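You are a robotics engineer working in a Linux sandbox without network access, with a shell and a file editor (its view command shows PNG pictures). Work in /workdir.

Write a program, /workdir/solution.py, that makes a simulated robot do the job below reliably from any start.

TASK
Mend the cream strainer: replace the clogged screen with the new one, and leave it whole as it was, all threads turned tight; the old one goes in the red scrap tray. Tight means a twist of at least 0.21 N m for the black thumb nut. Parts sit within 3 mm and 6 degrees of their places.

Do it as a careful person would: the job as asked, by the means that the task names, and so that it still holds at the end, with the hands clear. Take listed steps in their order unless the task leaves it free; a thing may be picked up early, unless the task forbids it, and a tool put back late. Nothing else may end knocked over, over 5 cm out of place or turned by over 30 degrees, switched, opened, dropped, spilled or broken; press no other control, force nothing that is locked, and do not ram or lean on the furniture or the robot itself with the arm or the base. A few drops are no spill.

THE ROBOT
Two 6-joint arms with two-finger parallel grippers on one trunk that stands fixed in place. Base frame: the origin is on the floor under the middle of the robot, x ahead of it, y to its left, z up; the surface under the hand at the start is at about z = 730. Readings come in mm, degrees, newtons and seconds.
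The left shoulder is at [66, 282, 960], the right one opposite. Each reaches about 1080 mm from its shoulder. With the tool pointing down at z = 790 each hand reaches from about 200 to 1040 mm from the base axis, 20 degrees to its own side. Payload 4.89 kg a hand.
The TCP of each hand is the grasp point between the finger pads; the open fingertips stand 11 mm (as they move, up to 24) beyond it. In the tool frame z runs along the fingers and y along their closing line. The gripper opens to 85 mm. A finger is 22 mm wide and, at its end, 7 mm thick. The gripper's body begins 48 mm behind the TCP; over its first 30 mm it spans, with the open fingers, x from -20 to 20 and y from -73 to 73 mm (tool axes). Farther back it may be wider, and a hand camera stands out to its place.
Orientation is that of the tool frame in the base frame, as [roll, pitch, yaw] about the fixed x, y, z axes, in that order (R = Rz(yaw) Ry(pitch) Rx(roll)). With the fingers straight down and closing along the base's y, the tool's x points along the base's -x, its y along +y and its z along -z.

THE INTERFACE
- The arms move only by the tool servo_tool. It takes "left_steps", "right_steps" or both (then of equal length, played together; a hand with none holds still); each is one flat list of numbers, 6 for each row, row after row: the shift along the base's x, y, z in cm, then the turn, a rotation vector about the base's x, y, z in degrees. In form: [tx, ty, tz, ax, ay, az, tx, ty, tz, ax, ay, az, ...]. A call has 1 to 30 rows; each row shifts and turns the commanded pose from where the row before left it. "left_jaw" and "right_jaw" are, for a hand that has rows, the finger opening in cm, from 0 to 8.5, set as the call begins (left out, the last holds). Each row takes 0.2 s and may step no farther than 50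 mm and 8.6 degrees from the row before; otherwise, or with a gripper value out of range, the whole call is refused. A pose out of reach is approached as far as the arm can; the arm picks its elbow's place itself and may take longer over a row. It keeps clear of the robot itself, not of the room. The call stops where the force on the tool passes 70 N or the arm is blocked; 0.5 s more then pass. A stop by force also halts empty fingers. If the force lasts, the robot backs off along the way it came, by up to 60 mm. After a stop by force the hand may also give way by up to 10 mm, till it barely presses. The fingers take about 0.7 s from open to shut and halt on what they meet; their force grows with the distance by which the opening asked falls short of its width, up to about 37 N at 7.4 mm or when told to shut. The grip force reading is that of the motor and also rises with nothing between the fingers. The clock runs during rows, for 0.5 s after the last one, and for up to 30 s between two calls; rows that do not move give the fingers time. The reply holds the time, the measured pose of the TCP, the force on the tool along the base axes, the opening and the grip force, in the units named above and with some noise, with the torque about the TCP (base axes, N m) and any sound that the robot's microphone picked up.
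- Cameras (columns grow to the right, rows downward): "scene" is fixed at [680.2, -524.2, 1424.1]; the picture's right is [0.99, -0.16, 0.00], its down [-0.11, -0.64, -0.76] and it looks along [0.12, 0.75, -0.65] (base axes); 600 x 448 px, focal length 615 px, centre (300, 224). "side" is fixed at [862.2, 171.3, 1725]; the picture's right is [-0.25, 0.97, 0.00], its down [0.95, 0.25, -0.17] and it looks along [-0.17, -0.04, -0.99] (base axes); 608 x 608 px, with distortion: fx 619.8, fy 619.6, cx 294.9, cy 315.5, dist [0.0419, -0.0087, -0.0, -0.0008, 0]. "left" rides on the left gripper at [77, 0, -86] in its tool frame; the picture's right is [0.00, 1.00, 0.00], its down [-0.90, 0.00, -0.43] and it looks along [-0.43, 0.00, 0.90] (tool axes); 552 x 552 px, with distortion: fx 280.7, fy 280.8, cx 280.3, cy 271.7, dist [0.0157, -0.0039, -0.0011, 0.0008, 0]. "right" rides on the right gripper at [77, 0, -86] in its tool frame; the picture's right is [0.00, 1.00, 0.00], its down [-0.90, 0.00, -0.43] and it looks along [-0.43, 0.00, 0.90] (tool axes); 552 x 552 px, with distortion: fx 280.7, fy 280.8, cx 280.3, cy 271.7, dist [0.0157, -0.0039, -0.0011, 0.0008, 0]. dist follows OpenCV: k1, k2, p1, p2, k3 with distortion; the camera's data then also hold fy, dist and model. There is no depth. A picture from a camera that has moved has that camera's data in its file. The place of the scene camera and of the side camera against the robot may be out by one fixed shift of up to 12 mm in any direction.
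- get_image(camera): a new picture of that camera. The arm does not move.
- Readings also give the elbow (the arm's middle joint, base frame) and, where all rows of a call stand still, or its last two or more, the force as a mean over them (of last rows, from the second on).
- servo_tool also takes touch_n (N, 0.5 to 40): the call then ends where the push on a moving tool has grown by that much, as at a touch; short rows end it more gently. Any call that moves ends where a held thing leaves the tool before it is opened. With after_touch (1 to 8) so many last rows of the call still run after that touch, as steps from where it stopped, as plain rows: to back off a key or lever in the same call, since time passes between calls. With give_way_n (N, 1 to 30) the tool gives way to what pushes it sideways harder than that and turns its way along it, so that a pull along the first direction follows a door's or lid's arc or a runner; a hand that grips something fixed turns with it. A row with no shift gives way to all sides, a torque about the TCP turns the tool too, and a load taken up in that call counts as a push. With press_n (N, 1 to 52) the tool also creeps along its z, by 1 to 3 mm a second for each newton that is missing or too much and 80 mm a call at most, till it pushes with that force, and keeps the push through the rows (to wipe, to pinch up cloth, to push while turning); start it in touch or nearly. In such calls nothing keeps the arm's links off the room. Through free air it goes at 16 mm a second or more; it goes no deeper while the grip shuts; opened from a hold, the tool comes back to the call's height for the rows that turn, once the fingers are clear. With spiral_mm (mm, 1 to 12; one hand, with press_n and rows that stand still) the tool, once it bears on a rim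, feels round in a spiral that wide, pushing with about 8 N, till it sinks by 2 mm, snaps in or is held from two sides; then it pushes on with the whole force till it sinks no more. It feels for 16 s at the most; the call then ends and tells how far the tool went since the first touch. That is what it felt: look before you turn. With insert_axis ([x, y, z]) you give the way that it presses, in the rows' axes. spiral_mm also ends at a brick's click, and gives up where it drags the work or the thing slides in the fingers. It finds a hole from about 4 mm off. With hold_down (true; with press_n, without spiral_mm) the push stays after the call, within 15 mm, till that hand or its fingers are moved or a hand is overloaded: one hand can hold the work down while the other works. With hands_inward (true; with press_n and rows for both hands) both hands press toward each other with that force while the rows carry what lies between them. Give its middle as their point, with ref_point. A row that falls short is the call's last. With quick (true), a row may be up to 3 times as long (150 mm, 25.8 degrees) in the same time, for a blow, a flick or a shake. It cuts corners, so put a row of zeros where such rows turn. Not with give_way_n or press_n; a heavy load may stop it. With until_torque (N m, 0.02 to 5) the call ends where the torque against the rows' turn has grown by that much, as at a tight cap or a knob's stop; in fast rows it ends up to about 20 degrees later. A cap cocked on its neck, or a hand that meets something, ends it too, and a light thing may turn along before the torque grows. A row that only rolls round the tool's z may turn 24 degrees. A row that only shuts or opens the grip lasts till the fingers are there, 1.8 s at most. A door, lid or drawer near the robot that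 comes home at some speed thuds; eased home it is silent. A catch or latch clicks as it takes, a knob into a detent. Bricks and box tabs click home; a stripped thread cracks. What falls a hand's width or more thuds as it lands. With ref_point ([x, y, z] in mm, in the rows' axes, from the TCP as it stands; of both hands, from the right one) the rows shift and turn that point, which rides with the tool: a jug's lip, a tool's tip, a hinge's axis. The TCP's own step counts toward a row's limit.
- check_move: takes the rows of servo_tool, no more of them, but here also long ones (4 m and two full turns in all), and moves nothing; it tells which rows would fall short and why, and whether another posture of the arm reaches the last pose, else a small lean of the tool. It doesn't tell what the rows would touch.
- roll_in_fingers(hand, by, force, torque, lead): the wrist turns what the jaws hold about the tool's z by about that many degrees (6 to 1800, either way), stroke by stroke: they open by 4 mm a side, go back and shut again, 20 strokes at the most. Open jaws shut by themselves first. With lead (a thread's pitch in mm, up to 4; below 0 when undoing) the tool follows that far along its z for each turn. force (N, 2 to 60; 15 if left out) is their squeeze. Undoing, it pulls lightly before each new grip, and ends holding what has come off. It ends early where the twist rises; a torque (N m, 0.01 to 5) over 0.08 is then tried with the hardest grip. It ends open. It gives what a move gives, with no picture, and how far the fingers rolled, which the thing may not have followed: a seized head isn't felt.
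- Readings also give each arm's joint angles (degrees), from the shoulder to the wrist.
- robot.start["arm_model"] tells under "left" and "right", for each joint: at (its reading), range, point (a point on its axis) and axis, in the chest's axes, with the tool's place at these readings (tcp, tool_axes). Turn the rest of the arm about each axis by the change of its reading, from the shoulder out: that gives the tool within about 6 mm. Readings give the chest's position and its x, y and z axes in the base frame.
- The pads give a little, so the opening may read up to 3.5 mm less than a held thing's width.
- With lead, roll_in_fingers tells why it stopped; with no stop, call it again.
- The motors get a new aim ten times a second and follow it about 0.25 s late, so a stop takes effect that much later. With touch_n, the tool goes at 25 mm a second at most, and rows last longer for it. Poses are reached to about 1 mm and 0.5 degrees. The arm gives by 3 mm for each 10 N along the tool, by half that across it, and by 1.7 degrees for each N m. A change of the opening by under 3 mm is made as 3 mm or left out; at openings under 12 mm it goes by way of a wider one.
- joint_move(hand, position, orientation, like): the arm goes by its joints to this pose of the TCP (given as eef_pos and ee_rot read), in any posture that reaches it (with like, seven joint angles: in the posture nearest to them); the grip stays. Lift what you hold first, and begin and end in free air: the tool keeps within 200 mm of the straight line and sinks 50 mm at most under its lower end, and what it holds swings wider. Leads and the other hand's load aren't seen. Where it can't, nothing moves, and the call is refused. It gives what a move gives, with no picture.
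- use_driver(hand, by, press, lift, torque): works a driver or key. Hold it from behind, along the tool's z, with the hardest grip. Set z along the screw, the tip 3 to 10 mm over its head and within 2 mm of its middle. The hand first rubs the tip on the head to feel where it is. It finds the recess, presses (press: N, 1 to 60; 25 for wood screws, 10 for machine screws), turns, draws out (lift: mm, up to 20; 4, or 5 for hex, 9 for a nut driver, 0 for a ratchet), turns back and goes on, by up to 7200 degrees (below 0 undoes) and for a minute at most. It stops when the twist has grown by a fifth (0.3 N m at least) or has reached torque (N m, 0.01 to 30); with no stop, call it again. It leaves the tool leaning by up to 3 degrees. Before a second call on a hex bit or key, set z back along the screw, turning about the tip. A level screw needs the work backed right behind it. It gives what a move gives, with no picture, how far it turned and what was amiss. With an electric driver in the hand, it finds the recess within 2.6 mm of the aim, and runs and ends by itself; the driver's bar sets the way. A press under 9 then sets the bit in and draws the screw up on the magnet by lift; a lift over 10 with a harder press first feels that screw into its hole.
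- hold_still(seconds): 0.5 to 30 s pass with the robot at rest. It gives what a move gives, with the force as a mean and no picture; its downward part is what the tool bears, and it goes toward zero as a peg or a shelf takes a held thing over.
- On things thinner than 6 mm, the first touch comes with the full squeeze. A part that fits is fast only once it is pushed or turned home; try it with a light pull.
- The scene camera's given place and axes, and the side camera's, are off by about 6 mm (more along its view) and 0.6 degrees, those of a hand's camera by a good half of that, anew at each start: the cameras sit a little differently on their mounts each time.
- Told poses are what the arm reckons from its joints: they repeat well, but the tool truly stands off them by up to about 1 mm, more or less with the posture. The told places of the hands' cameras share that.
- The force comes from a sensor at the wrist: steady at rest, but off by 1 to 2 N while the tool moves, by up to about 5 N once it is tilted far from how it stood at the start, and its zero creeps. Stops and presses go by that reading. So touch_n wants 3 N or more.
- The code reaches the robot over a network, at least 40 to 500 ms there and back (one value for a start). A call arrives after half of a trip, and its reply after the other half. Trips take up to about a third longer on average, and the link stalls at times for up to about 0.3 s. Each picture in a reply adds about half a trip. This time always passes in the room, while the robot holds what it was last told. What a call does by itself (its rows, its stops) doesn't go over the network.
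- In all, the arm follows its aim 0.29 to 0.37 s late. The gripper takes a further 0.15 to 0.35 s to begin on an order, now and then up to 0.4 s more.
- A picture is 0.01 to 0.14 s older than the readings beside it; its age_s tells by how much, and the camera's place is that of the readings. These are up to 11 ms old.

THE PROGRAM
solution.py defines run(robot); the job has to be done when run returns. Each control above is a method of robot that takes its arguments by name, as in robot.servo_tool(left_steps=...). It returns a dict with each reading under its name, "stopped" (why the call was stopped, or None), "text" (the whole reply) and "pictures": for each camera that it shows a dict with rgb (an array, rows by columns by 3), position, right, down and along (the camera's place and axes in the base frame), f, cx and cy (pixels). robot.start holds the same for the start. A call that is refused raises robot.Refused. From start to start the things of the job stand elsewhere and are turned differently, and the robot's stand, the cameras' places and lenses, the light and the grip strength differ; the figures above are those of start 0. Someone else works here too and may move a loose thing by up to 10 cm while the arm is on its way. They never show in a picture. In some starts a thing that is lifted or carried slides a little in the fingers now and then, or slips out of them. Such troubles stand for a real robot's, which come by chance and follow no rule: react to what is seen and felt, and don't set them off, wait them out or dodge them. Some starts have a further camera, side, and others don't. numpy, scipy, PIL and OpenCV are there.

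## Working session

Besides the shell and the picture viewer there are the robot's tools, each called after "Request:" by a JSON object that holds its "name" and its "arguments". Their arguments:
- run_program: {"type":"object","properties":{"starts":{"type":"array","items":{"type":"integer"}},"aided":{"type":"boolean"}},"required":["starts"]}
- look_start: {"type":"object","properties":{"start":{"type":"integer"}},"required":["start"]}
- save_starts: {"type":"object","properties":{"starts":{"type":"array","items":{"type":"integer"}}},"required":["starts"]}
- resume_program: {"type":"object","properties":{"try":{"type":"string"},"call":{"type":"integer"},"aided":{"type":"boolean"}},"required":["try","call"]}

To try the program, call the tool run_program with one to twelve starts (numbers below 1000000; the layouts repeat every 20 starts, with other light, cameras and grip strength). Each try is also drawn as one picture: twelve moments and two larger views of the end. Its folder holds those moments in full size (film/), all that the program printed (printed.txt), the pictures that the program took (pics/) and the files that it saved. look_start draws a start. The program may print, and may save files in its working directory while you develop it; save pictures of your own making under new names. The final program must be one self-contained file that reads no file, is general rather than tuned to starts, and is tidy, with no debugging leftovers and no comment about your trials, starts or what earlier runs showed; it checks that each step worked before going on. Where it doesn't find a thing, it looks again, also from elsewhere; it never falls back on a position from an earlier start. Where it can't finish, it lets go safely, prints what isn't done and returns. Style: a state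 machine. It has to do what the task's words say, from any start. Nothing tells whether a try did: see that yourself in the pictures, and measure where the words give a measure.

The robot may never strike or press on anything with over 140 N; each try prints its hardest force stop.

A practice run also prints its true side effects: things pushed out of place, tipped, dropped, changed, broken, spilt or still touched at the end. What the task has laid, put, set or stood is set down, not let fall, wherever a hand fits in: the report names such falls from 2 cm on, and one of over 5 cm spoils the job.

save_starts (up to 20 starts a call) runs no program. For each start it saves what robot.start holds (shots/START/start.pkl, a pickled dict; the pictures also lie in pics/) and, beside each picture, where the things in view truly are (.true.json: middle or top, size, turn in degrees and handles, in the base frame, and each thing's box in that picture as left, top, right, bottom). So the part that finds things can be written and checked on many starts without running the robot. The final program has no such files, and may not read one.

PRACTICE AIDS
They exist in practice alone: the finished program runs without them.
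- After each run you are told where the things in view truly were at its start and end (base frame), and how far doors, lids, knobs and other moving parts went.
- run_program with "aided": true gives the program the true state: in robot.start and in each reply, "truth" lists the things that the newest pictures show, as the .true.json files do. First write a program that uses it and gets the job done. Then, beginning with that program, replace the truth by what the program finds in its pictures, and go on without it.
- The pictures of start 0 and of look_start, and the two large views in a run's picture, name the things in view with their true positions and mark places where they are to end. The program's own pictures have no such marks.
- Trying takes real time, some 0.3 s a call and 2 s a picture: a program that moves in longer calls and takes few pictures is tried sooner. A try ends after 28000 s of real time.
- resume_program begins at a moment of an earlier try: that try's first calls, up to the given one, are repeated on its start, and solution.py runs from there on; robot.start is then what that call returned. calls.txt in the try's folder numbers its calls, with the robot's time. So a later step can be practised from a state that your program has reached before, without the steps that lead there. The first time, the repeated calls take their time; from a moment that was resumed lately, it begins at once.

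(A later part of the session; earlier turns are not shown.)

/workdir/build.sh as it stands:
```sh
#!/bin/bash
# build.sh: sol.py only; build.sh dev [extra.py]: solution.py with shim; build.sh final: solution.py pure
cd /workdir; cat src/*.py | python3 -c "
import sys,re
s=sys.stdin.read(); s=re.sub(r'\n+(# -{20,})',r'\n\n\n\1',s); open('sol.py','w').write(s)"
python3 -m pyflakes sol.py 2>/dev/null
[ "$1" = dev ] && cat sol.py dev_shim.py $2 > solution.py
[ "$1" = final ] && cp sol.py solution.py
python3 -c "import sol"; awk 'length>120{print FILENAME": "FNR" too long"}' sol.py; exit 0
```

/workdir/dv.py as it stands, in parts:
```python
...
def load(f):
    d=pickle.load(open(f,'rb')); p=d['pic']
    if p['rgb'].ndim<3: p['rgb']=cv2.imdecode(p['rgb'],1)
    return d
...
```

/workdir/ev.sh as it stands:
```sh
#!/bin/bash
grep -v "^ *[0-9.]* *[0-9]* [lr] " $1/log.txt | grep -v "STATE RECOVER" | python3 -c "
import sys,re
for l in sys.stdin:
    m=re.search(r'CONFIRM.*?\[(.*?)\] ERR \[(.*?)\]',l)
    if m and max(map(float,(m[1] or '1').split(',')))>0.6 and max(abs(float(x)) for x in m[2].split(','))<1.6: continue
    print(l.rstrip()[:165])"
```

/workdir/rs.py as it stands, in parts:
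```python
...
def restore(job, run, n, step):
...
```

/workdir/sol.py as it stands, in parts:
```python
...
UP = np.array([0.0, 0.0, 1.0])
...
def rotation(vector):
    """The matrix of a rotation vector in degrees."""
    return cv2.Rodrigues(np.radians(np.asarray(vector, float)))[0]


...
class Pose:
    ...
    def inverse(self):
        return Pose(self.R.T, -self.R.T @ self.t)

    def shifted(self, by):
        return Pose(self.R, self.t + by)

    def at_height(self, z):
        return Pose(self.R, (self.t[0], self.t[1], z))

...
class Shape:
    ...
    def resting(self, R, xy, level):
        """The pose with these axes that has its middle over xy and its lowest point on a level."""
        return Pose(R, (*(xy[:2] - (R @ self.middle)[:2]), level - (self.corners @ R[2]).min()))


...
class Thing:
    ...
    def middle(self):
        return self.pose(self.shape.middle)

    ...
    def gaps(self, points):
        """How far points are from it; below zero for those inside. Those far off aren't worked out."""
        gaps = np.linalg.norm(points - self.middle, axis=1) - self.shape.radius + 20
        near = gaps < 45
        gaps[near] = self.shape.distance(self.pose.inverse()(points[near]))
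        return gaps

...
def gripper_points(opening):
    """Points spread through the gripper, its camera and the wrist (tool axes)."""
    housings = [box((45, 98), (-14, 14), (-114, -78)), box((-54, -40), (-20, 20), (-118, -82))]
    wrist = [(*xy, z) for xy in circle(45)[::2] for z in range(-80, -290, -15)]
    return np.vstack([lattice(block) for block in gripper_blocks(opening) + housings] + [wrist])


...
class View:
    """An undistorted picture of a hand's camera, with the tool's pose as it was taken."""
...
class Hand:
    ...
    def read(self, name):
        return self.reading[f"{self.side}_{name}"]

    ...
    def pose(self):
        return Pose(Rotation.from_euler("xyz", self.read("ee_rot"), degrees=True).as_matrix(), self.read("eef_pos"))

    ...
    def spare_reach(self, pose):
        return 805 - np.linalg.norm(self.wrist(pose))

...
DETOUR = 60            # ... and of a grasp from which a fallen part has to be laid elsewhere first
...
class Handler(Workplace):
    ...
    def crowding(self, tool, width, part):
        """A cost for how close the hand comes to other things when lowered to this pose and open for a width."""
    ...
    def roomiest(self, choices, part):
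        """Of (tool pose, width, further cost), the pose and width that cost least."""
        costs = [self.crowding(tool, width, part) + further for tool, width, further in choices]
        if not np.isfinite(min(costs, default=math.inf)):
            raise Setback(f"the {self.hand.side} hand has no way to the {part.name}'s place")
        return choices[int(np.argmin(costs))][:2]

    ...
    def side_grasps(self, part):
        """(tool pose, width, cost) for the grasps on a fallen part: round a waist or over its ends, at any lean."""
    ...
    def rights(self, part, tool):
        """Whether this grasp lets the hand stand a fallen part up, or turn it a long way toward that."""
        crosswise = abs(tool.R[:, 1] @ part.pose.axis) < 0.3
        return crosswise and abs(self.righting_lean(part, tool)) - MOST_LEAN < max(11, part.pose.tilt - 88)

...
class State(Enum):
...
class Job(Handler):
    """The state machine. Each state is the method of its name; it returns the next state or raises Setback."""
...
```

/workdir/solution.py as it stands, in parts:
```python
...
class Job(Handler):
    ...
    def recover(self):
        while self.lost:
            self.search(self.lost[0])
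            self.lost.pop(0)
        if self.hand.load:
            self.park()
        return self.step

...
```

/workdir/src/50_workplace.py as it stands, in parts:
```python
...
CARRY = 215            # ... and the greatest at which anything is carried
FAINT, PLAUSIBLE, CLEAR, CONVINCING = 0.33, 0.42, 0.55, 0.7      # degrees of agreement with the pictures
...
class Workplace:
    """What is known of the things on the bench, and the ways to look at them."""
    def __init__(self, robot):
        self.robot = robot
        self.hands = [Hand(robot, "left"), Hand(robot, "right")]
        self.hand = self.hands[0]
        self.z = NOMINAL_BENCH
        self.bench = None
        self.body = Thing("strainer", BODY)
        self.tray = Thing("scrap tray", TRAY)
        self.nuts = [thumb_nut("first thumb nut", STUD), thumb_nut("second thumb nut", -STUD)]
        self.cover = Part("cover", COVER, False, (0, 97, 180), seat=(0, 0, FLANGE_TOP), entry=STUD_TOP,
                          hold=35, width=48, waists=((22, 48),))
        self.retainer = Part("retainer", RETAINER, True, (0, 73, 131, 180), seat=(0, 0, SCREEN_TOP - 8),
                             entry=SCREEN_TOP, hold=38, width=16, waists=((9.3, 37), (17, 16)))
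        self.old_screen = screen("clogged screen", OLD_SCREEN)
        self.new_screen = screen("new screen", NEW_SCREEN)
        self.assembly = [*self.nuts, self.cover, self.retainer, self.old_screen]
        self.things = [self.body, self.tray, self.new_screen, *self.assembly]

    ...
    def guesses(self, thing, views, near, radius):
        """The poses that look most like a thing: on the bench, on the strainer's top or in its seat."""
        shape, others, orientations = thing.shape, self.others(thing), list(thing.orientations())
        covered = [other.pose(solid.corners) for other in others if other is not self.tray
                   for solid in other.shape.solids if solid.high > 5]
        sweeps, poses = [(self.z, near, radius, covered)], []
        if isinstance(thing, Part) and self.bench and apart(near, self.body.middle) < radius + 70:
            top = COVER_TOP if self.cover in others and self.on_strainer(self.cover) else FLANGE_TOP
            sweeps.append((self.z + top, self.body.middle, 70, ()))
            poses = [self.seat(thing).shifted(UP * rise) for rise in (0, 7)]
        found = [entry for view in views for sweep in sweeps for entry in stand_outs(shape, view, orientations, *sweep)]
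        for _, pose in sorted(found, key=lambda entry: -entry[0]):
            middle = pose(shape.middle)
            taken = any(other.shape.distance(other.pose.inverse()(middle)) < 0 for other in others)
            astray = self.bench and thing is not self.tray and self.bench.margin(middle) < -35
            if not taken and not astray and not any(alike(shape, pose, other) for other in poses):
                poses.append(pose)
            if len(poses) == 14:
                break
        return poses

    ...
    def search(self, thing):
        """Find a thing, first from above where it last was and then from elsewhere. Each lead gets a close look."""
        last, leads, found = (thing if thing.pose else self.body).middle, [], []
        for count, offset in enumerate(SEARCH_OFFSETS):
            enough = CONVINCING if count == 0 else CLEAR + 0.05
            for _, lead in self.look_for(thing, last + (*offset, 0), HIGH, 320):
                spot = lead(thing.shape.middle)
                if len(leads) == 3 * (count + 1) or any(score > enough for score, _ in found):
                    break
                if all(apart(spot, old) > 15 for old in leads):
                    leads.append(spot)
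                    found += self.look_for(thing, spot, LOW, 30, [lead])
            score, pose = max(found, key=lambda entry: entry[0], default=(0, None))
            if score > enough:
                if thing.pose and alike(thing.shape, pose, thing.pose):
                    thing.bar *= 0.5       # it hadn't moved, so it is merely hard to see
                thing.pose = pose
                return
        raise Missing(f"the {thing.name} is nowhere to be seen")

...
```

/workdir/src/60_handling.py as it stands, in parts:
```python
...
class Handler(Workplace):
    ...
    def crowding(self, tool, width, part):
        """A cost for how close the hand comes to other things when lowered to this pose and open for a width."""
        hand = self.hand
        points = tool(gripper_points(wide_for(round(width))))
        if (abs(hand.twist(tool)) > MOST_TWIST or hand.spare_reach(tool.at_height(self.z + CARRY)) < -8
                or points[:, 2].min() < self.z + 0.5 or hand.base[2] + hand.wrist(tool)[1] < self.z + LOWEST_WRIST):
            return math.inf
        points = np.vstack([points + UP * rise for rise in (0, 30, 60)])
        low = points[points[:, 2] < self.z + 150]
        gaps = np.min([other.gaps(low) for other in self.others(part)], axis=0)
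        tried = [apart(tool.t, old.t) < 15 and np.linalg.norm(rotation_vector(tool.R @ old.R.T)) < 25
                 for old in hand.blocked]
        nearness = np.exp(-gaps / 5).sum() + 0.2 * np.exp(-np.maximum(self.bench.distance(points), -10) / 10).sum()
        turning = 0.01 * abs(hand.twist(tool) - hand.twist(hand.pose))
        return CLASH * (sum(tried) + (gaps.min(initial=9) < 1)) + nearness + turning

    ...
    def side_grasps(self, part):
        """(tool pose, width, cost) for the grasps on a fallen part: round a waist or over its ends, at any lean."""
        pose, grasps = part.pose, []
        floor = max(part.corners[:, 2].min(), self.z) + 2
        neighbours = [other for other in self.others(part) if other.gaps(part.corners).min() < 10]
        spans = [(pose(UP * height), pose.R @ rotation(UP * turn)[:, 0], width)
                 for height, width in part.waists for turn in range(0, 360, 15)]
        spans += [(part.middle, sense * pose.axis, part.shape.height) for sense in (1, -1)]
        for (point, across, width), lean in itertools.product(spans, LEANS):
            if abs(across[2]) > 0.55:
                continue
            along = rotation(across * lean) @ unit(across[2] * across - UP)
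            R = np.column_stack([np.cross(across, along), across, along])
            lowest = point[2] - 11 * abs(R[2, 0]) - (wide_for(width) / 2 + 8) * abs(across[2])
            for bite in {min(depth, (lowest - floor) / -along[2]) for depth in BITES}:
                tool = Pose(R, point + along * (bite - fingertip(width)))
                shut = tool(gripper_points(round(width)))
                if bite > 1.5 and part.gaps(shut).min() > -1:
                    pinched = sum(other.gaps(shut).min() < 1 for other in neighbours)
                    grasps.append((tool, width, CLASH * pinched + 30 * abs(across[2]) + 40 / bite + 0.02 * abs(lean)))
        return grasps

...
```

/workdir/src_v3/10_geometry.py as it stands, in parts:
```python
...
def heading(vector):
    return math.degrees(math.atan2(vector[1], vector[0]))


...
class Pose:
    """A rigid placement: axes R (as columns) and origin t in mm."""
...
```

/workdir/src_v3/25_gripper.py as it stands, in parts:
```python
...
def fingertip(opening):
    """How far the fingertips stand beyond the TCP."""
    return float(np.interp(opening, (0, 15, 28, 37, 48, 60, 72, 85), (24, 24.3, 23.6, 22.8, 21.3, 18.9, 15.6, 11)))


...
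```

View /workdir/tmp/a.png

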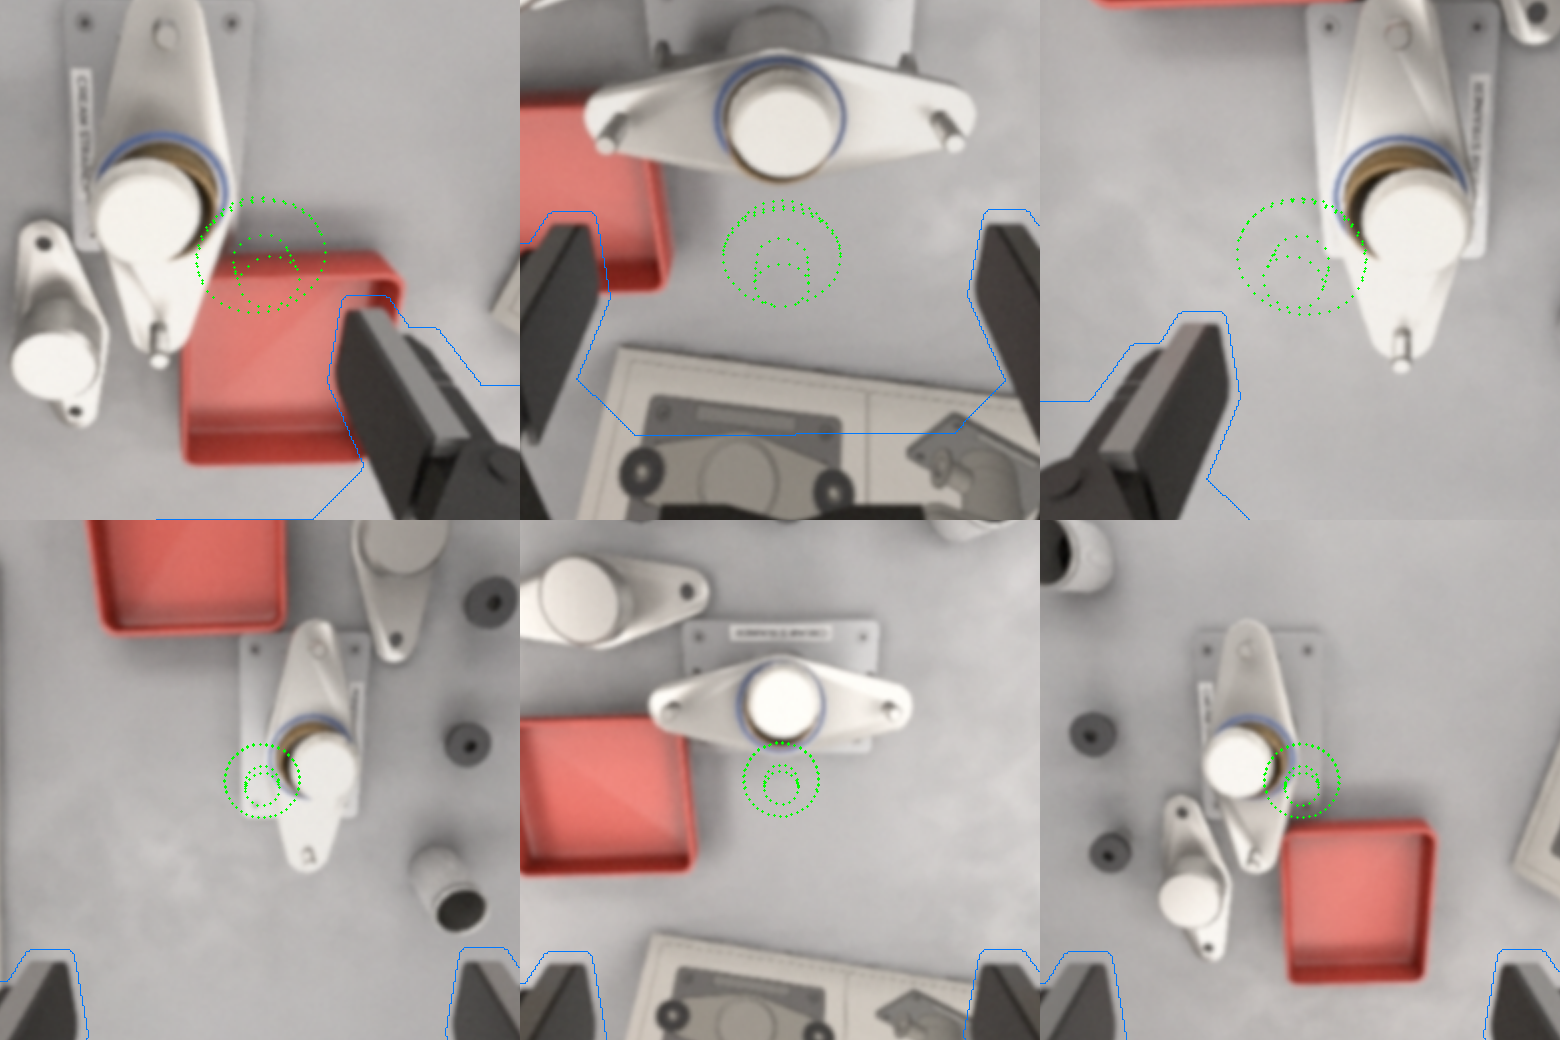

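```bash
cd /workdir && cat > t23.py <<'E'
import sys,time,pickle as _pk
from dv import *
exec(open('rs.py').read())
class R: Refused=KeyError
r=R(); r.start=_pk.load(open('shots/506/start.pkl','rb')); job=Job(r)
run='028_start54'; restore(job,run,39,State.TAKE_OUT_RETAINER)
def V(k):
    d=load(f'runs/{run}/v{k:03d}.pkl'); return View(d['pic'],Pose(*d['tool']),Pose(*d['mount']),d['opening'],d['colour'])
shots=iter([(40,41,42),(43,44,45),(46,47,48),(49,50,51)])
job.use=lambda h:None
job.look_round=lambda place,height:[V(k) for k in next(shots)]
f0=Workplace.sightings
def s(self,thing,*a):
    t=time.time(); f=f0(self,thing,*a); print(round(time.time()-t),'s',[(round(float(x),2),p(thing.shape.middle).round().tolist(),round(p.tilt),round(heading(p.axis))) for x,p in f[:4]]); return f
Workplace.sightings=s
try: job.search(job.retainer); print('found',job.retainer.middle.round(1),round(job.retainer.pose.tilt))
except StopIteration: print('not found')
else:
    part=job.retainer; g=[(t,w,c+DETOUR*(not job.rights(part,t))) for t,w,c in job.side_grasps(part)]
    print(sorted({round(c) for t,w,c in g})[:8])
    t,w=job.roomiest(g,part); print('grasp',t.t.round(1),'lean',round(180-t.tilt),'w',w,'crowd',round(job.crowding(t,w,part)),'rights',job.rights(part,t),'lowest',t(gripper_points(37))[:,2].min().round(1),'of',len(g))
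E
sed -i 's/taken = any(other.shape.distance(other.pose.inverse()(middle)) < 0 for other in others)/taken = any(other.shape.distance(other.pose.inverse()(middle)) < -4 for other in others)/' src/50_workplace.py && ./build.sh && python3 t23.py; sed -n '/^class Solid/,$p' src/10_geometry.py
```

```text
15 s [(0.62, [694.0, 56.0, 820.0], 177, -11), (0.62, [694.0, 56.0, 819.0], 180, -90), (0.5, [694.0, 56.0, 824.0], 0, 0), (0.45, [692.0, 52.0, 821.0], 131, -113)]
7 s [(0.62, [694.0, 56.0, 820.0], 177, -11), (0.59, [694.0, 56.0, 821.0], 174, 30), (0.59, [695.0, 56.0, 821.0], 172, 18), (0.59, [694.0, 56.0, 821.0], 176, 39)]
13 s [(0.45, [711.0, -106.0, 748.0], 73, -175), (0.44, [711.0, -115.0, 748.0], 73, -175), (0.43, [712.0, -114.0, 751.0], 75, -176), (0.43, [711.0, -105.0, 749.0], 73, -176)]
found [694.5  55.9 820.1] 177
[209, 210, 211, 212, 213, 214, 215, 216]
grasp [681.7  55.7 834.7] lean 45 w 37 crowd 22 rights True lowest 810.6 of 408
class Solid:
    """A convex outline drawn out along z, with the tones of its wall and ends."""

    def __init__(self, outline, low, high, wall=None, ends=None, rims=(True, True)):
        self.outline, self.low, self.high = outline, low, high
        self.wall, self.ends, self.rims = wall, ends, rims
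        sides = unit(np.roll(outline, -1, axis=0) - outline)
        outward = np.c_[sides[:, 1], -sides[:, 0], np.zeros(len(sides))]
        self.normals = np.vstack([outward, UP, -UP])
        self.offsets = np.r_[np.sum(outward[:, :2] * outline, axis=1), high, -low]
        self.corners = np.vstack([np.c_[outline, np.full(len(outline), z)] for z in (low, high)])

    def moved(self, x=0.0, y=0.0, z=0.0):
        return Solid(self.outline + (x, y), self.low + z, self.high + z, self.wall, self.ends, self.rims)

    def distance(self, points):
        return np.max(points @ self.normals.T - self.offsets, axis=-1)

    def hides(self, points, eye):
        slope = (eye - points) @ self.normals.T + 1e-9
        reach = (self.offsets - 0.25 - points @ self.normals.T) / slope
        enters = np.where(slope < 0, reach, 0).max(axis=1)
        return enters < np.where(slope > 0, reach, 1).min(axis=1)

    def flanks(self, eye):
        """Points on the two lines where the wall turns away from the eye."""
        facing = self.normals[:-2] @ eye > self.offsets[:-2]
        corners = self.outline[facing != np.roll(facing, 1)]
        heights = np.arange(self.low + 1.5, self.high - 1, 3.0)
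        return np.array([(*c, z) for c in corners for z in heights]).reshape(-1, 3)

    def toned_spots(self):
        """(point, outward normal, tone) for spots spread over the faces that have a tone."""
        rim, along = loop_samples(self.outline, 0, 8.0)
        middle = rim.mean(axis=0)
        spots = []
        if self.wall:
            count = max(1, round((self.high - self.low) / 14))
            for z in self.low + (np.arange(count) + 0.5) * (self.high - self.low) / count:
                spots += [(p + UP * z, np.cross(d, UP), self.wall) for p, d in zip(rim, along)]
        if self.ends:
            for z, normal in ((self.low, -UP), (self.high, UP)):
                spots += [(middle + 0.7 * (p - middle) + UP * z, normal, self.ends) for p in rim]
        return spots


class Shape:
    """Solids and flat marks (outline, z), with the origin in the middle of the foot."""

    def __init__(self, solids, marks=()):
        self.solids, self.marks = solids, marks
        loops = [(s.outline, z) for s in solids for z, drawn in zip((s.low, s.high), s.rims) if drawn]
        samples = [loop_samples(*loop) for loop in loops + list(marks)]
        self.points = np.vstack([s[0] for s in samples])
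        self.directions = np.vstack([s[1] for s in samples])
        spots = [spot for s in solids for spot in s.toned_spots()]
        self.spots = np.array([s[0] for s in spots]).reshape(-1, 3)
        self.spot_normals = np.array([s[1] for s in spots]).reshape(-1, 3)
        self.spot_tones = np.array([TONES.index(s[2]) for s in spots], int)
        self.corners = np.vstack([s.corners for s in solids])
        self.height = self.corners[:, 2].max()
        self.middle = UP * self.height / 2
        self.radius = np.linalg.norm(self.corners - self.middle, axis=1).max()

    def distance(self, points):
        return np.min([s.distance(points) for s in self.solids], axis=0)

    def hides(self, points, eye):
        return np.any([s.hides(points, eye) for s in self.solids], axis=0)

    def edges(self, eye, most=1000):
        """The edge points that an eye sees, and the edges' directions."""
        flanks = np.vstack([np.empty((0, 3))] + [s.flanks(eye) for s in self.solids if any(s.rims)])
        every = math.ceil((len(self.points) + len(flanks)) / most)
        points = np.vstack([self.points, flanks])[::every]
        directions = np.vstack([self.directions, np.tile(UP, (len(flanks), 1))])[::every]
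        seen = ~self.hides(points, eye)
        return points[seen], directions[seen]

    def toned(self, eye, R):
        """The toned spots that an eye sees, and their tones. A hollow is dark only where it opens upward."""
        facing = np.sum(unit(eye - self.spots) * self.spot_normals, axis=1) > 0.35
        lit = (self.spot_tones == TONES.index("hollow")) & (self.spot_normals @ R[2] < 0.7)
        seen = facing & ~lit & ~self.hides(self.spots, eye)
        return self.spots[seen], self.spot_tones[seen]

    def resting(self, R, xy, level):
        """The pose with these axes that has its middle over xy and its lowest point on a level."""
        return Pose(R, (*(xy[:2] - (R @ self.middle)[:2]), level - (self.corners @ R[2]).min()))
```

```bash
cd /workdir && sed -i 's/waists=((9.3, 37), (17, 16)))/waists=((3, 30), (9.3, 37), (17, 16)))/' src/50_workplace.py && python3 - <<'E'
import re
p='src/60_handling.py'; s=open(p).read()
s=s.replace("hand.spare_reach(tool.at_height(self.z + CARRY)) < -8","hand.spare_reach(tool.shifted(UP * 60)) < 0")
open(p,'w').write(s)
E
./build.sh && python3 t23.py | tail -3; grep -n "DEV\|START" x3.py x4.py x2.py | head; grep -n " 764\.6\| 76[5-7]\." runs/028_start48/calls.txt
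```

```text
found [694.5  55.9 820.1] 177
[76, 77, 78, 204, 205, 206, 207, 208]
grasp [693.1  55.9 849.2] lean 3 w 30 crowd 11 rights False lowest 825.2 of 912
x3.py:1:START = 0
x3.py:2:def DEV(job):
x2.py:1:START = 0
x2.py:2:def DEV(job):
258:258 764.6 s servo_tool
259:259 766.3 s servo_tool
```

Request:
{"name": "save_starts", "arguments": {"starts": [48,54]}}

```text
shots/48: start.pkl, pics/000_scene.true.json, pics/000_right.true.json, pics/000_left.true.json, pics/000_side.true.json
shots/54: start.pkl, pics/000_scene.true.json, pics/000_right.true.json, pics/000_left.true.json, pics/000_side.true.json
```

```bash
cd /workdir && cat > x6.py <<'E'
START = 54
def DEV(job):
    restore(job, '028_start54', 39, State.TAKE_OUT_RETAINER); job.lost = [job.retainer]
    _note = job.note
    job.recover(); job.run()
E
cat rs.py x6.py > tmp/x.py && ./build.sh dev tmp/x.py && tail -3 solution.py
```

```text
    restore(job, '028_start54', 39, State.TAKE_OUT_RETAINER); job.lost = [job.retainer]
    _note = job.note
    job.recover(); job.run()
```

Request:
{"name": "resume_program", "arguments": {"try": "028_start54", "call": 190, "aided": true}}

```text
start 54: the program ran to its end; ended at 1227 s after 254 calls; force stops 0; side effects: none; picture: runs/030_start54/film.png
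truly, at the start (base frame, mm): new screen middle [597.0, 159.0, 765.0], turned -135.0 degrees; strainer cover middle [700.0, 55.0, 825.0], turned -90.0 degrees; black thumb nut middle [700.0, 113.0, 832.0], turned -90.0 degrees; black thumb nut middle [700.0, -3.0, 832.0], turned -90.0 degrees; scrap top [770.0, -72.0, 734.0], turned 92.0 degrees; blue eye shadow middle [615.0, 404.0, 734.0], turned -90.0 degrees; brown eye shadow middle [677.0, 404.0, 734.0], turned -90.0 degrees; grey eye shadow middle [615.0, 461.0, 734.0], turned -90.0 degrees; pink mould sleeve middle [650.0, -330.0, 752.0], turned -90.0 degrees; cream eye shadow middle [677.0, 461.0, 734.0], turned -90.0 degrees; blue mould sleeve middle [700.0, -330.0, 752.0], turned -90.0 degrees; dial thermometer middle [749.0, -381.0, 763.0], turned -90.0 degrees; blue mould sleeve middle [650.0, -380.0, 752.0], turned -90.0 degrees; green eye shadow middle [739.0, 404.0, 734.0], turned -90.0 degrees; gold eye shadow middle [615.0, 518.0, 734.0], turned -90.0 degrees; pink mould sleeve middle [700.0, -380.0, 752.0], turned -90.0 degrees
truly, at the end (base frame, mm): new screen middle [700.0, 54.0, 787.0], turned 133.0 degrees; screen retainer middle [801.0, 57.0, 742.0], turned -102.0 degrees; strainer cover middle [648.0, -61.0, 747.0], turned -85.0 degrees; black thumb nut middle [596.0, 58.0, 748.0], turned 179.0 degrees; black thumb nut middle [595.0, -24.0, 748.0], turned -122.0 degrees; clogged screen middle [769.0, -71.0, 769.0], turned -90.0 degrees; scrap top [770.0, -72.0, 734.0], turned 92.0 degrees; filling plate middle [565.0, -363.0, 737.0], turned -90.0 degrees; pink mould sleeve middle [650.0, -430.0, 752.0], turned -90.0 degrees; blue eye shadow middle [615.0, 404.0, 734.0], turned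 -90.0 degrees; blue mould sleeve middle [650.0, -380.0, 752.0], turned -90.0 degrees; grey eye shadow middle [615.0, 461.0, 734.0], turned -90.0 degrees; pink mould sleeve middle [650.0, -330.0, 752.0], turned -90.0 degrees; gold eye shadow middle [615.0, 518.0, 734.0], turned -90.0 degrees; blue mould sleeve middle [700.0, -430.0, 752.0], turned -90.0 degrees; pink mould sleeve middle [700.0, -380.0, 752.0], turned -90.0 degrees
Setback in 'fit the retainer': the fingers didn't close on the retainer
Setback in 'fit the retainer': the fingers didn't close on the retainer
Setback in 'fit the retainer': the fingers didn't close on the retainer
Setback in 'fit the retainer': the fingers didn't close on the retainer
Setback in 'fit the retainer': the fingers didn't close on the retainer
Setback in 'fit the retainer': the fingers didn't close on the retainer
Not done: fit the retainer; fit the cover; screw on the thumb nuts; tighten the thumb nuts; inspect the work
sim 1226.9 real 1164 pics 99
```

```bash
cd /workdir && cp final_024.py solution.py; ./ev.sh runs/030_start54 | cut -c1-150 | head -50; grep -n -B8 "SETBACK" runs/030_start54/log.txt | head -40 | cut -c1-200
```

```text
 560.9 PICK [0, 1, 2] retainer 0.65 [0.49, 0.43] [694.0, 56.0, 819.0] ERR [-0.2, -0.1, -1.9] tilt 180/180 yaw -0.5/-100.0
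 590.3 PICK [3, 4, 5] retainer 0.59 [] [695.0, 56.0, 821.0] ERR [0.5, -0.1, -0.1] tilt 174/180 yaw 0.2/-100.0
 606.2 PICK [6, 7, 8] retainer 0.66 [0.54, 0.42] [694.0, 56.0, 819.0] ERR [0.1, -0.2, -1.9] tilt 180/180 yaw -0.0/-100.0
 633.4 PICK [9, 10, 11] retainer 0.69 [0.38] [693.0, 56.0, 822.0] ERR [-0.9, 0.1, 0.5] tilt 176/180 yaw -0.3/-100.0
 660.0 PICK [12, 13, 14] retainer 0.39 [0.39, 0.34] [764.0, -418.0, 741.0] ERR [69.7, -473.5, -79.9] tilt 180/180 yaw 0.3/-100.0
 690.2 PICK [15, 16, 17] retainer none 0.24
 709.1 PICK [18, 19, 20] retainer none 0.31
 722.5 PICK [21, 22, 23] retainer 0.75 [0.4, 0.38] [694.0, 55.0, 819.0] ERR [0.1, -0.8, -1.9] tilt 180/180 yaw 0.1/-100.0
 748.3 PICK [24, 25, 26] retainer none 0.31
 761.1 PICK [27, 28, 29] retainer 0.67 [0.47, 0.45] [693.0, 56.0, 822.0] ERR [-0.5, 0.2, 0.8] tilt 175/180 yaw -0.0/-100.0
 785.6 PICK [30, 31, 32] retainer none 0.28
 799.7 PICK [33, 34, 35] retainer 0.6 [] [698.0, 72.0, 819.0] ERR [4.2, 15.7, -1.9] tilt 180/180 yaw -0.0/-100.0
 824.9 PICK [36, 37, 38] retainer 0.6 [] [694.0, 56.0, 821.0] ERR [-0.2, -0.2, 0.4] tilt 178/180 yaw 0.4/-100.0
 824.9 STATE TAKE_OUT_RETAINER
 824.9 GRASP retainer lean 1 w 30 cost 19 rights False
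 856.8 DOWN [0.1, -0.8, 0.2]
 856.8 STATE SCRAP_OLD_SCREEN
 884.4 DOWN [-0.3, 0.2, 0.2]
 889.4 STATE FIT_NEW_SCREEN
 892.4 CONFIRM 46 new screen [0.56, 0.56] ERR [-0.6, -0.8, -0.1] tilt 0/0 yaw 1.5/-135.0
 909.6 SIGHT 49 new screen [0.75] in_hand [0.5, 0.0, 84.2] ERR [-0.1, 0.8, -0.5] tilt 0/0 yaw -90.1/133.0
 917.4 HOME new screen -0.3
 918.7 CONFIRM 50 new screen [0.6, 0.6] ERR [0.1, 0.5, -0.1] tilt 0/0 yaw -90.1/133.0
 918.7 STATE FIT_RETAINER
 918.7 GRASP retainer lean 45 w 30 cost 1 rights True
 925.0 CONFIRM 51 retainer [0.59, 0.59] ERR [0.3, -0.2, -0.7] tilt 178/180 yaw -0.5/-101.0
 932.1 CONFIRM 53 retainer [0.66, 0.66] ERR [-1.5, -4.1, -0.7] tilt 178/180 yaw -0.7/-101.0
 936.8 SETBACK the fingers didn't close on the retainer [0.66, 0.66] view 53 ERR [-1.5, -4.1, -0.7] tilt 178/180 yaw -0.7/-101.0
 948.5 PICK [54, 55, 56] retainer 0.76 [0.58, 0.4] [801.0, 56.0, 741.0] ERR [-0.6, 0.1, -0.9] tilt 180/180 yaw 0.0/-101.0
 975.4 PICK [57, 58, 59] retainer 0.84 [] [802.0, 56.0, 741.0] ERR [-0.4, 0.2, -0.9] tilt 180/180 yaw 0.2/-101.0
 975.4 STATE FIT_RETAINER
 975.4 GRASP retainer lean 45 w 30 cost 1 rights True
 991.1 CONFIRM 62 retainer [0.49, 0.49] ERR [-2.0, -2.3, -0.9] tilt 180/180 yaw 0.0/-101.0
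 995.6 SETBACK the fingers didn't close on the retainer [0.49, 0.49] view 62 ERR [-2.0, -2.3, -0.9] tilt 180/180 yaw 0.0/-101.0
1007.3 PICK [63, 64, 65] retainer 0.76 [0.56] [801.0, 56.0, 741.0]
1032.8 PICK [66, 67, 68] retainer 0.81 [] [802.0, 56.0, 741.0]
1032.8 STATE FIT_RETAINER
1032.8 GRASP retainer lean 45 w 30 cost 1 rights True
1040.0 CONFIRM 69 retainer [0.64, 0.65]
1044.4 CONFIRM 70 retainer [0.64, 0.64]
1046.9 CONFIRM 71 retainer [0.47, 0.47]
1052.5 SETBACK the fingers didn't close on the retainer [0.47, 0.47] view 71
1064.2 PICK [72, 73, 74] retainer 0.68 [0.55, 0.44] [801.0, 57.0, 741.0]
1088.3 PICK [75, 76, 77] retainer 0.83 [] [801.0, 57.0, 741.0]
1088.3 STATE FIT_RETAINER
1088.3 GRASP retainer lean 45 w 30 cost 1 rights True
1095.5 CONFIRM 78 retainer [0.63, 0.63]
1100.0 CONFIRM 79 retainer [0.6, 0.61]
1102.5 CONFIRM 80 retainer [0.54, 0.54]
1106.7 SETBACK the fingers didn't close on the retainer [0.54, 0.54] view 80
117- 925.0 CONFIRM 51 retainer [0.59, 0.59] ERR [0.3, -0.2, -0.7] tilt 178/180 yaw -0.5/-101.0
118- 929.4   133 l 17 [0.9, -1.9, -84.0, -0.4, 0.1, -0.3] {'touch_n': 5} -> [804.7, 62.7, 784.6] [179.6, 44.9, 74.2] F [-0.5, 0.7, -0.3] Mz 0.0 o 40.8 j7 -105.8  
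119- 929.4 CONFIRM 52 retainer [0.6, 0.61] ERR [-0.5, -1.0, -0.7] tilt 178/180 yaw -0.7/-101.0
120- 932.1   135 l 8 [-1.4, -0.9, -28.3, -0.1, 0.1, -0.1] {'touch_n': 5} -> [803.5, 62.0, 756.8] [179.6, 44.9, 74.2] F [-0.4, 0.5, -0.4] Mz 0.0 o 40.8 j7 -105.7  
121- 932.1 CONFIRM 53 retainer [0.66, 0.66] ERR [-1.5, -4.1, -0.7] tilt 178/180 yaw -0.7/-101.0
122- 933.6   137 l 2 [-1.1, -3.3, -0.5, -0.1, 0.1, -0.2]  -> [802.2, 59.1, 756.7] [179.4, 45.4, 73.6] F [-0.6, 0.6, -1.0] Mz 0.01 o 40.8 j7 -106.4  
123- 935.4   138 l 1 [0.0, 0.0, 0.0, 0.0, 0.0, 0.0] {'left_jaw': 1.8} -> [802.2, 59.1, 756.8] [179.4, 45.4, 73.6] F [-0.6, 0.7, -0.4] Mz 0.01 o 36.4 j7 -106.4  
124- 936.8   139 l 1 [0.0, 0.0, 0.0, 0.0, 0.0, 0.0] {'left_jaw': 4.74} -> [802.2, 59.1, 756.8] [179.4, 45.4, 73.6] F [-0.1, 0.6, -0.9] Mz -0.03 o 48.0 j7 -106.4  
125: 936.8 SETBACK the fingers didn't close on the retainer [0.66, 0.66] view 53 ERR [-1.5, -4.1, -0.7] tilt 178/180 yaw -0.7/-101.0
--
139- 984.0 CONFIRM 60 retainer [0.66, 0.67] ERR [0.0, 0.0, -0.9] tilt 180/180 yaw 0.1/-101.0
140- 988.4   155 l 17 [-0.3, -0.1, -84.1, 0.0, 0.2, -0.5] {'touch_n': 5} -> [805.5, 61.8, 784.6] [179.8, 44.9, 59.4] F [-0.6, 0.8, -0.2] Mz 0.04 o 41.2 j7 -123.7  
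141- 988.4 CONFIRM 61 retainer [0.65, 0.65] ERR [-0.5, -0.3, -0.9] tilt 180/180 yaw -0.0/-101.0
142- 991.1   157 l 8 [-0.6, -0.1, -28.4, -0.0, 0.2, 0.4] {'touch_n': 5} -> [804.4, 62.3, 756.3] [179.9, 44.9, 59.9] F [-0.7, 0.5, -0.8] Mz 0.03 o 41.2 j7 -123.2  
143- 991.1 CONFIRM 62 retainer [0.49, 0.49] ERR [-2.0, -2.3, -0.9] tilt 180/180 yaw 0.0/-101.0
144- 992.6   159 l 2 [-0.9, -2.6, -0.1, -0.1, 0.1, 0.0]  -> [803.3, 59.4, 756.1] [-179.5, 45.2, 60.4] F [-0.4, 0.9, -0.7] Mz 0.01 o 41.2 j7 -122.9  
145- 994.2   160 l 1 [0.0, 0.0, 0.0, 0.0, 0.0, 0.0] {'left_jaw': 1.8} -> [803.4, 59.5, 756.2] [-179.5, 45.2, 60.4] F [-0.6, 1.4, -0.2] Mz 0.06 o 36.8 j7 -122.9  
146- 995.6   161 l 1 [0.0, 0.0, 0.0, 0.0, 0.0, 0.0] {'left_jaw': 4.779999999999999} -> [803.4, 59.4, 756.2] [-179.5, 45.2, 60.4] F [-0.8, 0.9, -0.3] Mz 0.05 o 48.0 j7 -122.9  
147: 995.6 SETBACK the fingers didn't close on the retainer [0.49, 0.49] view 62 ERR [-2.0, -2.3, -0.9] tilt 180/180 yaw 0.0/-101.0
--
162-1044.4   177 l 17 [0.3, -0.5, -83.5, 0.1, -0.2, -0.4] {'touch_n': 5} -> [805.6, 61.5, 783.9] [-179.8, 45.2, 59.2] F [-0.5, 0.8, -0.8] Mz 0.02 o 41.2 j7 -124.2  
163-1044.4 CONFIRM 70 retainer [0.64, 0.64] 
164-1046.9   179 l 7 [-1.3, -1.1, -27.7, 0.1, -0.2, 0.3] {'touch_n': 5} -> [803.6, 59.5, 755.7] [179.9, 44.5, 59.1] F [-0.7, 0.9, -1.0] Mz 0.03 o 41.2 j7 -123.7  
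165-1046.9 CONFIRM 71 retainer [0.47, 0.47] 
166-1048.3   181 l 2 [-0.3, -0.0, 0.3, -0.2, 0.2, 0.2]  -> [803.7, 60.2, 756.2] [179.5, 44.9, 59.3] F [0.1, 0.9, -1.1] Mz -0.02 o 41.2 j7 -123.5  
167-1049.5   182 l 2 [-0.4, -0.5, 0.0, 0.1, 0.2, -0.1]  -> [803.7, 60.2, 756.1] [-179.8, 45.2, 59.7] F [-0.5, 1.0, -0.8] Mz 0.04 o 41.2 j7 -123.5  
168-1051.1   183 l 1 [0.0, 0.0, 0.0, 0.0, 0.0, 0.0] {'left_jaw': 1.8} -> [803.1, 59.7, 756.1] [-179.8, 45.2, 59.7] F [-1.0, 0.4, 0.1] Mz 0.06 o 36.8 j7 -123.5  
169-1052.5   184 l 1 [0.0, 0.0, 0.0, 0.0, 0.0, 0.0] {'left_jaw': 4.779999999999999} -> [803.1, 59.7, 756.2] [-179.8, 45.2, 59.7] F [-0.6, 0.8, -0.5] Mz 0.03 o 48.0 j7 -123.5  
170:1052.5 SETBACK the fingers didn't close on the retainer [0.47, 0.47] view 71 
--
184-1095.5 CONFIRM 78 retainer [0.63, 0.63] 
185-1100.0   200 l 17 [0.5, -0.6, -84.3, 0.2, -0.1, -0.3] {'touch_n': 5} -> [804.5, 63.2, 782.8] [179.5, 45.0, 59.6] F [-0.5, 0.7, -0.4] Mz 0.02 o 41.2 j7 -123.4  
186-1100.0 CONFIRM 79 retainer [0.6, 0.61] 
187-1102.5   202 l 7 [-0.4, -1.5, -26.6, 0.2, 0.3, 0.2] {'touch_n': 5} -> [803.5, 62.3, 756.3] [-179.5, 44.8, 60.3] F [-0.7, 1.1, -0.5] Mz 0.05 o 41.2 j7 -123.0  
188-1102.5 CONFIRM 80 retainer [0.54, 0.54] 
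189-1104.0   204 l 2 [-0.5, -1.7, -0.1, -0.3, -0.2, 0.2]  -> [803.2, 60.5, 756.1] [179.6, 45.0, 60.1] F [-0.7, 1.2, -0.8] Mz 0.06 o 41.2 j7 -122.7  
190-1105.3   205 l 1 [0.0, 0.0, 0.0, 0.0, 0.0, 0.0] {'left_jaw': 1.8} -> [803.3, 60.5, 756.2] [179.6, 45.0, 60.1] F [-0.6, 1.4, -0.2] Mz 0.07 o 36.4 j7 -122.7  
191-1106.7   206 l 1 [0.0, 0.0, 0.0, 0.0, 0.0, 0.0] {'left_jaw': 4.74} -> [803.3, 60.5, 756.2] [179.6, 45.0, 60.1] F [-0.5, 1.4, -0.9] Mz 0.05 o 48.0 j7 -122.7  
192:1106.7 SETBACK the fingers didn't close on the retainer [0.54, 0.54] view 80 
--
```

```bash
cd /workdir && cat src/25_gripper.py && python3 - <<'E'
p='src/60_handling.py'; s=open(p).read()
old="""                shut = tool(gripper_points(round(width)))
                if bite > 1.5 and part.gaps(shut).min() > -1:
"""
new="""                shut = tool(gripper_points(round(width)))
                x, y, z = tool.inverse()(part.corners).T
                widest = 2 * np.abs(y[(np.abs(x) < 12) & (z < fingertip(width) + 1)]).max(initial=0)
                if bite > 1.5 and widest < width + 2 and part.gaps(shut).min() > -1:
"""
assert old in s; open(p,'w').write(s.replace(old,new))
p='src/50_workplace.py'; s=open(p).read()
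old="            enough = CONVINCING if count == 0 else CLEAR + 0.05\n"
new="            enough = CLEAR + (CONVINCING - CLEAR) / 3 ** count\n"
assert old in s; open(p,'w').write(s.replace(old,new))
E
./build.sh && cat >> t23.py <<'E'
for part in (job.retainer,job.nuts[0],job.cover,job.new_screen):
    for tilt in part.rests[1:]:
        part.pose=part.shape.resting(rotation((tilt,0,0)),np.array([801.,57.]),730)
        g=job.side_grasps(part); import collections
        print(part.name,tilt,dict(collections.Counter((round(w),bool(job.rights(part,t))) for t,w,c in g)))
        g=[(t,w,c+DETOUR*(not job.rights(part,t))) for t,w,c in g]
        t,w=job.roomiest(g,part); print('   grasp lean',round(180-t.tilt),'w',w,'rights',job.rights(part,t))
    part.pose=None
E
python3 t23.py | tail -22; grep -n "STATE FIT_RETAINER" -B3 runs/030_start54/log.txt | head -5 | cut -c1-100;  grep " 918\.[0-9]" runs/030_start54/calls.txt
```

```text
# ---------------------------------------------------------------- the gripper

def pointing_down(yaw, lean=0):
    """Tool axes with the fingers down. At yaw 0 the camera is on the robot's side; a lean raises it."""
    return rotation(UP * yaw) @ np.diag([-1.0, 1.0, -1.0]) @ rotation((0, lean, 0))


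def tool_yaw(pose):
    return heading(pose.R[:, 1]) - 90


def way_out(tool):
    """The steepest direction in which the open fingers leave what lies between them."""
    return unit(UP - tool.R[2, 1] * tool.R[:, 1])


def fingertip(opening):
    """How far the fingertips stand beyond the TCP."""
    return float(np.interp(opening, (0, 15, 28, 37, 48, 60, 72, 85), (24, 24.3, 23.6, 22.8, 21.3, 18.9, 15.6, 11)))


def wide_for(width):
    """The opening with which the fingers pass over a width."""
    return min(width + 11, 85)


def gripper_blocks(opening):
    """Convex blocks (their corners, tool axes) that enclose the pads, their links and the palm."""
    tip, gap = fingertip(opening), opening / 2
    blocks = [box((-21, 21), (-45, 45), (-62, -48))]
    for side in (-1, 1):
        blocks.append(box((-11, 11), (side * gap, side * (gap + 8)), (tip - 38, tip)))
        blocks.append(box((-8, 8), (side * (gap + 6), side * (gap + 16)), (tip - 38, tip - 7)))
        blocks.append(np.hstack([box((-20, 20), (side * (gap + 1), side * (gap + 32)), (tip - 37,)),
                                 box((-20, 20), (side * 3, side * (gap / 2 + 54)), (-60,))]).reshape(8, 3))
    return blocks


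def lattice(block, spacing=7.0):
    """Points that fill a block, whose corners are in the order that box gives them."""
    grid = block.reshape(2, 2, 2, 3)
    counts = [math.ceil(np.linalg.norm(np.diff(grid, axis=i), axis=3).max() / spacing) + 1 for i in range(3)]
    weights = [np.linspace((1, 0), (0, 1), count) for count in counts]
    return np.einsum("ai,bj,ck,ijkx->abcx", *weights, grid).reshape(-1, 3)


@lru_cache
def gripper_points(opening):
    """Points spread through the gripper, its camera and the wrist (tool axes)."""
    housings = [box((45, 98), (-14, 14), (-114, -78)), box((-54, -40), (-20, 20), (-118, -82))]
    wrist = [(*xy, z) for xy in circle(45)[::2] for z in range(-80, -290, -15)]
    return np.vstack([lattice(block) for block in gripper_blocks(opening) + housings] + [wrist])
15 s [(0.62, [694.0, 56.0, 820.0], 177, -11), (0.62, [694.0, 56.0, 819.0], 180, -90), (0.5, [694.0, 56.0, 824.0], 0, 0), (0.45, [692.0, 52.0, 821.0], 131, -113)]
7 s [(0.62, [694.0, 56.0, 820.0], 177, -11), (0.59, [694.0, 56.0, 821.0], 174, 30), (0.59, [695.0, 56.0, 821.0], 172, 18), (0.59, [694.0, 56.0, 821.0], 176, 39)]
13 s [(0.45, [711.0, -106.0, 748.0], 73, -175), (0.44, [711.0, -115.0, 748.0], 73, -175), (0.43, [712.0, -114.0, 751.0], 75, -176), (0.43, [711.0, -105.0, 749.0], 73, -176)]
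found [694.5  55.9 820.1] 177
[76, 77, 78, 209, 210, 211, 212, 213]
grasp [693.1  55.9 849.2] lean 3 w 30 crowd 11 rights False lowest 825.2 of 452
retainer 73 {(37, False): 52, (37, True): 34, (22, False): 34}
   grasp lean 30 w 37 rights True
retainer 131 {(30, False): 6, (37, False): 58, (37, True): 4}
   grasp lean 30 w 37 rights False
retainer 180 {(30, False): 24, (37, True): 96, (37, False): 312}
   grasp lean 45 w 37 rights True
first thumb nut 77 {(28, False): 52, (28, True): 10, (16, False): 18, (36, False): 4}
   grasp lean 30 w 28 rights True
first thumb nut 180 {(28, False): 48, (16, True): 96, (16, False): 264}
   grasp lean 45 w 16 rights True
cover 97 {(48, False): 56, (48, True): 16, (34, False): 26}
   grasp lean 7 w 34.0 rights False
cover 180 {(48, False): 16}
   grasp lean 0 w 48 rights False
new screen 90 {(37, True): 80, (37, False): 92, (70, False): 42}
   grasp lean 45 w 37 rights True
110- 917.4 HOME new screen -0.3
111- 918.7   128 l 1 [0.0, 0.0, 0.0, 0.0, 0.0, 0.0] {'left_jaw': 4.65} -> [700.5, 54.7, 835.7] [-179
112- 918.7 CONFIRM 50 new screen [0.6, 0.6] ERR [0.1, 0.5, -0.1] tilt 0/0 yaw -90.1/133.0
113: 918.7 STATE FIT_RETAINER
--
319 918.7 s servo_tool
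320 918.8 s get_image
```

```bash
cd /workdir && python3 t21.py | tail -3 && cat > x6.py <<'E'
START = 54
def DEV(job):
    restore(job, '028_start54', 39, State.FIT_RETAINER)
    d = _pk.load(open('/workdir/runs/030_start54/v050.pkl', 'rb'))
    for t in job.things: t.pose = Pose(*d['things'][t.name])
    job.hand = [h for h in job.hands if h.side == d['hand']][0]
    job.run()
E
cat rs.py x6.py > tmp/x.py && ./build.sh dev tmp/x.py && tail -1 solution.py
```

```text
7 s [(0.72, [700.0, 55.0, 829.0], 42, 175), (0.7, [701.0, 55.0, 829.0], 34, 178), (0.7, [701.0, 55.0, 829.0], 34, 178), (0.69, [701.0, 55.0, 829.0], 34, 178)]
found [700.4  55.1 829.2] 42
grasp [685.7  56.9 852.3] lean 30 w 16 crowd 10 rights True lowest 825.2 of 152
    job.run()
```

Request:
{"name": "resume_program", "arguments": {"try": "030_start54", "call": 320, "aided": true}}

```text
start 54: the program ran to its end; ended at 1369 s after 226 calls; force stops 0; side effects: none; picture: runs/031_start54/film.png
truly, at the start (base frame, mm): new screen middle [597.0, 159.0, 765.0], turned -135.0 degrees; strainer cover middle [700.0, 55.0, 825.0], turned -90.0 degrees; black thumb nut middle [700.0, 113.0, 832.0], turned -90.0 degrees; black thumb nut middle [700.0, -3.0, 832.0], turned -90.0 degrees; scrap top [770.0, -72.0, 734.0], turned 92.0 degrees; blue eye shadow middle [615.0, 404.0, 734.0], turned -90.0 degrees; brown eye shadow middle [677.0, 404.0, 734.0], turned -90.0 degrees; grey eye shadow middle [615.0, 461.0, 734.0], turned -90.0 degrees; pink mould sleeve middle [650.0, -330.0, 752.0], turned -90.0 degrees; cream eye shadow middle [677.0, 461.0, 734.0], turned -90.0 degrees; blue mould sleeve middle [700.0, -330.0, 752.0], turned -90.0 degrees; dial thermometer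 middle [749.0, -381.0, 763.0], turned -90.0 degrees; blue mould sleeve middle [650.0, -380.0, 752.0], turned -90.0 degrees; green eye shadow middle [739.0, 404.0, 734.0], turned -90.0 degrees; gold eye shadow middle [615.0, 518.0, 734.0], turned -90.0 degrees; pink mould sleeve middle [700.0, -380.0, 752.0], turned -90.0 degrees
truly, at the end (base frame, mm): new screen middle [700.0, 54.0, 787.0], turned 133.0 degrees; screen retainer middle [700.0, 54.0, 826.0], turned -61.0 degrees; strainer cover middle [700.0, 55.0, 825.0], turned -90.0 degrees; black thumb nut middle [700.0, 113.0, 832.0], turned 35.0 degrees; black thumb nut middle [700.0, -3.0, 832.0], turned 170.0 degrees; clogged screen middle [769.0, -71.0, 769.0], turned -90.0 degrees; scrap top [770.0, -72.0, 734.0], turned 92.0 degrees; filling plate middle [565.0, -363.0, 737.0], turned -90.0 degrees; pink mould sleeve middle [650.0, -430.0, 752.0], turned -90.0 degrees; blue eye shadow middle [615.0, 404.0, 734.0], turned -90.0 degrees; blue mould sleeve middle [650.0, -380.0, 752.0], turned -90.0 degrees; pink mould sleeve middle [650.0, -330.0, 752.0], turned -90.0 degrees; blue mould sleeve middle [700.0, -430.0, 752.0], turned -90.0 degrees; pink mould sleeve middle [700.0, -380.0, 752.0], turned -90.0 degrees; drip pan middle [568.0, -615.0, 735.0], turned -90.0 degrees; blue mould sleeve middle [700.0, -330.0, 752.0], turned -90.0 degrees
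The second thumb nut is tight: it bears 0.53 N m.
The first thumb nut is tight: it bears 0.57 N m.
The strainer is mended, and the clogged screen is in the scrap tray.
sim 1368.6 real 666 pics 32
```

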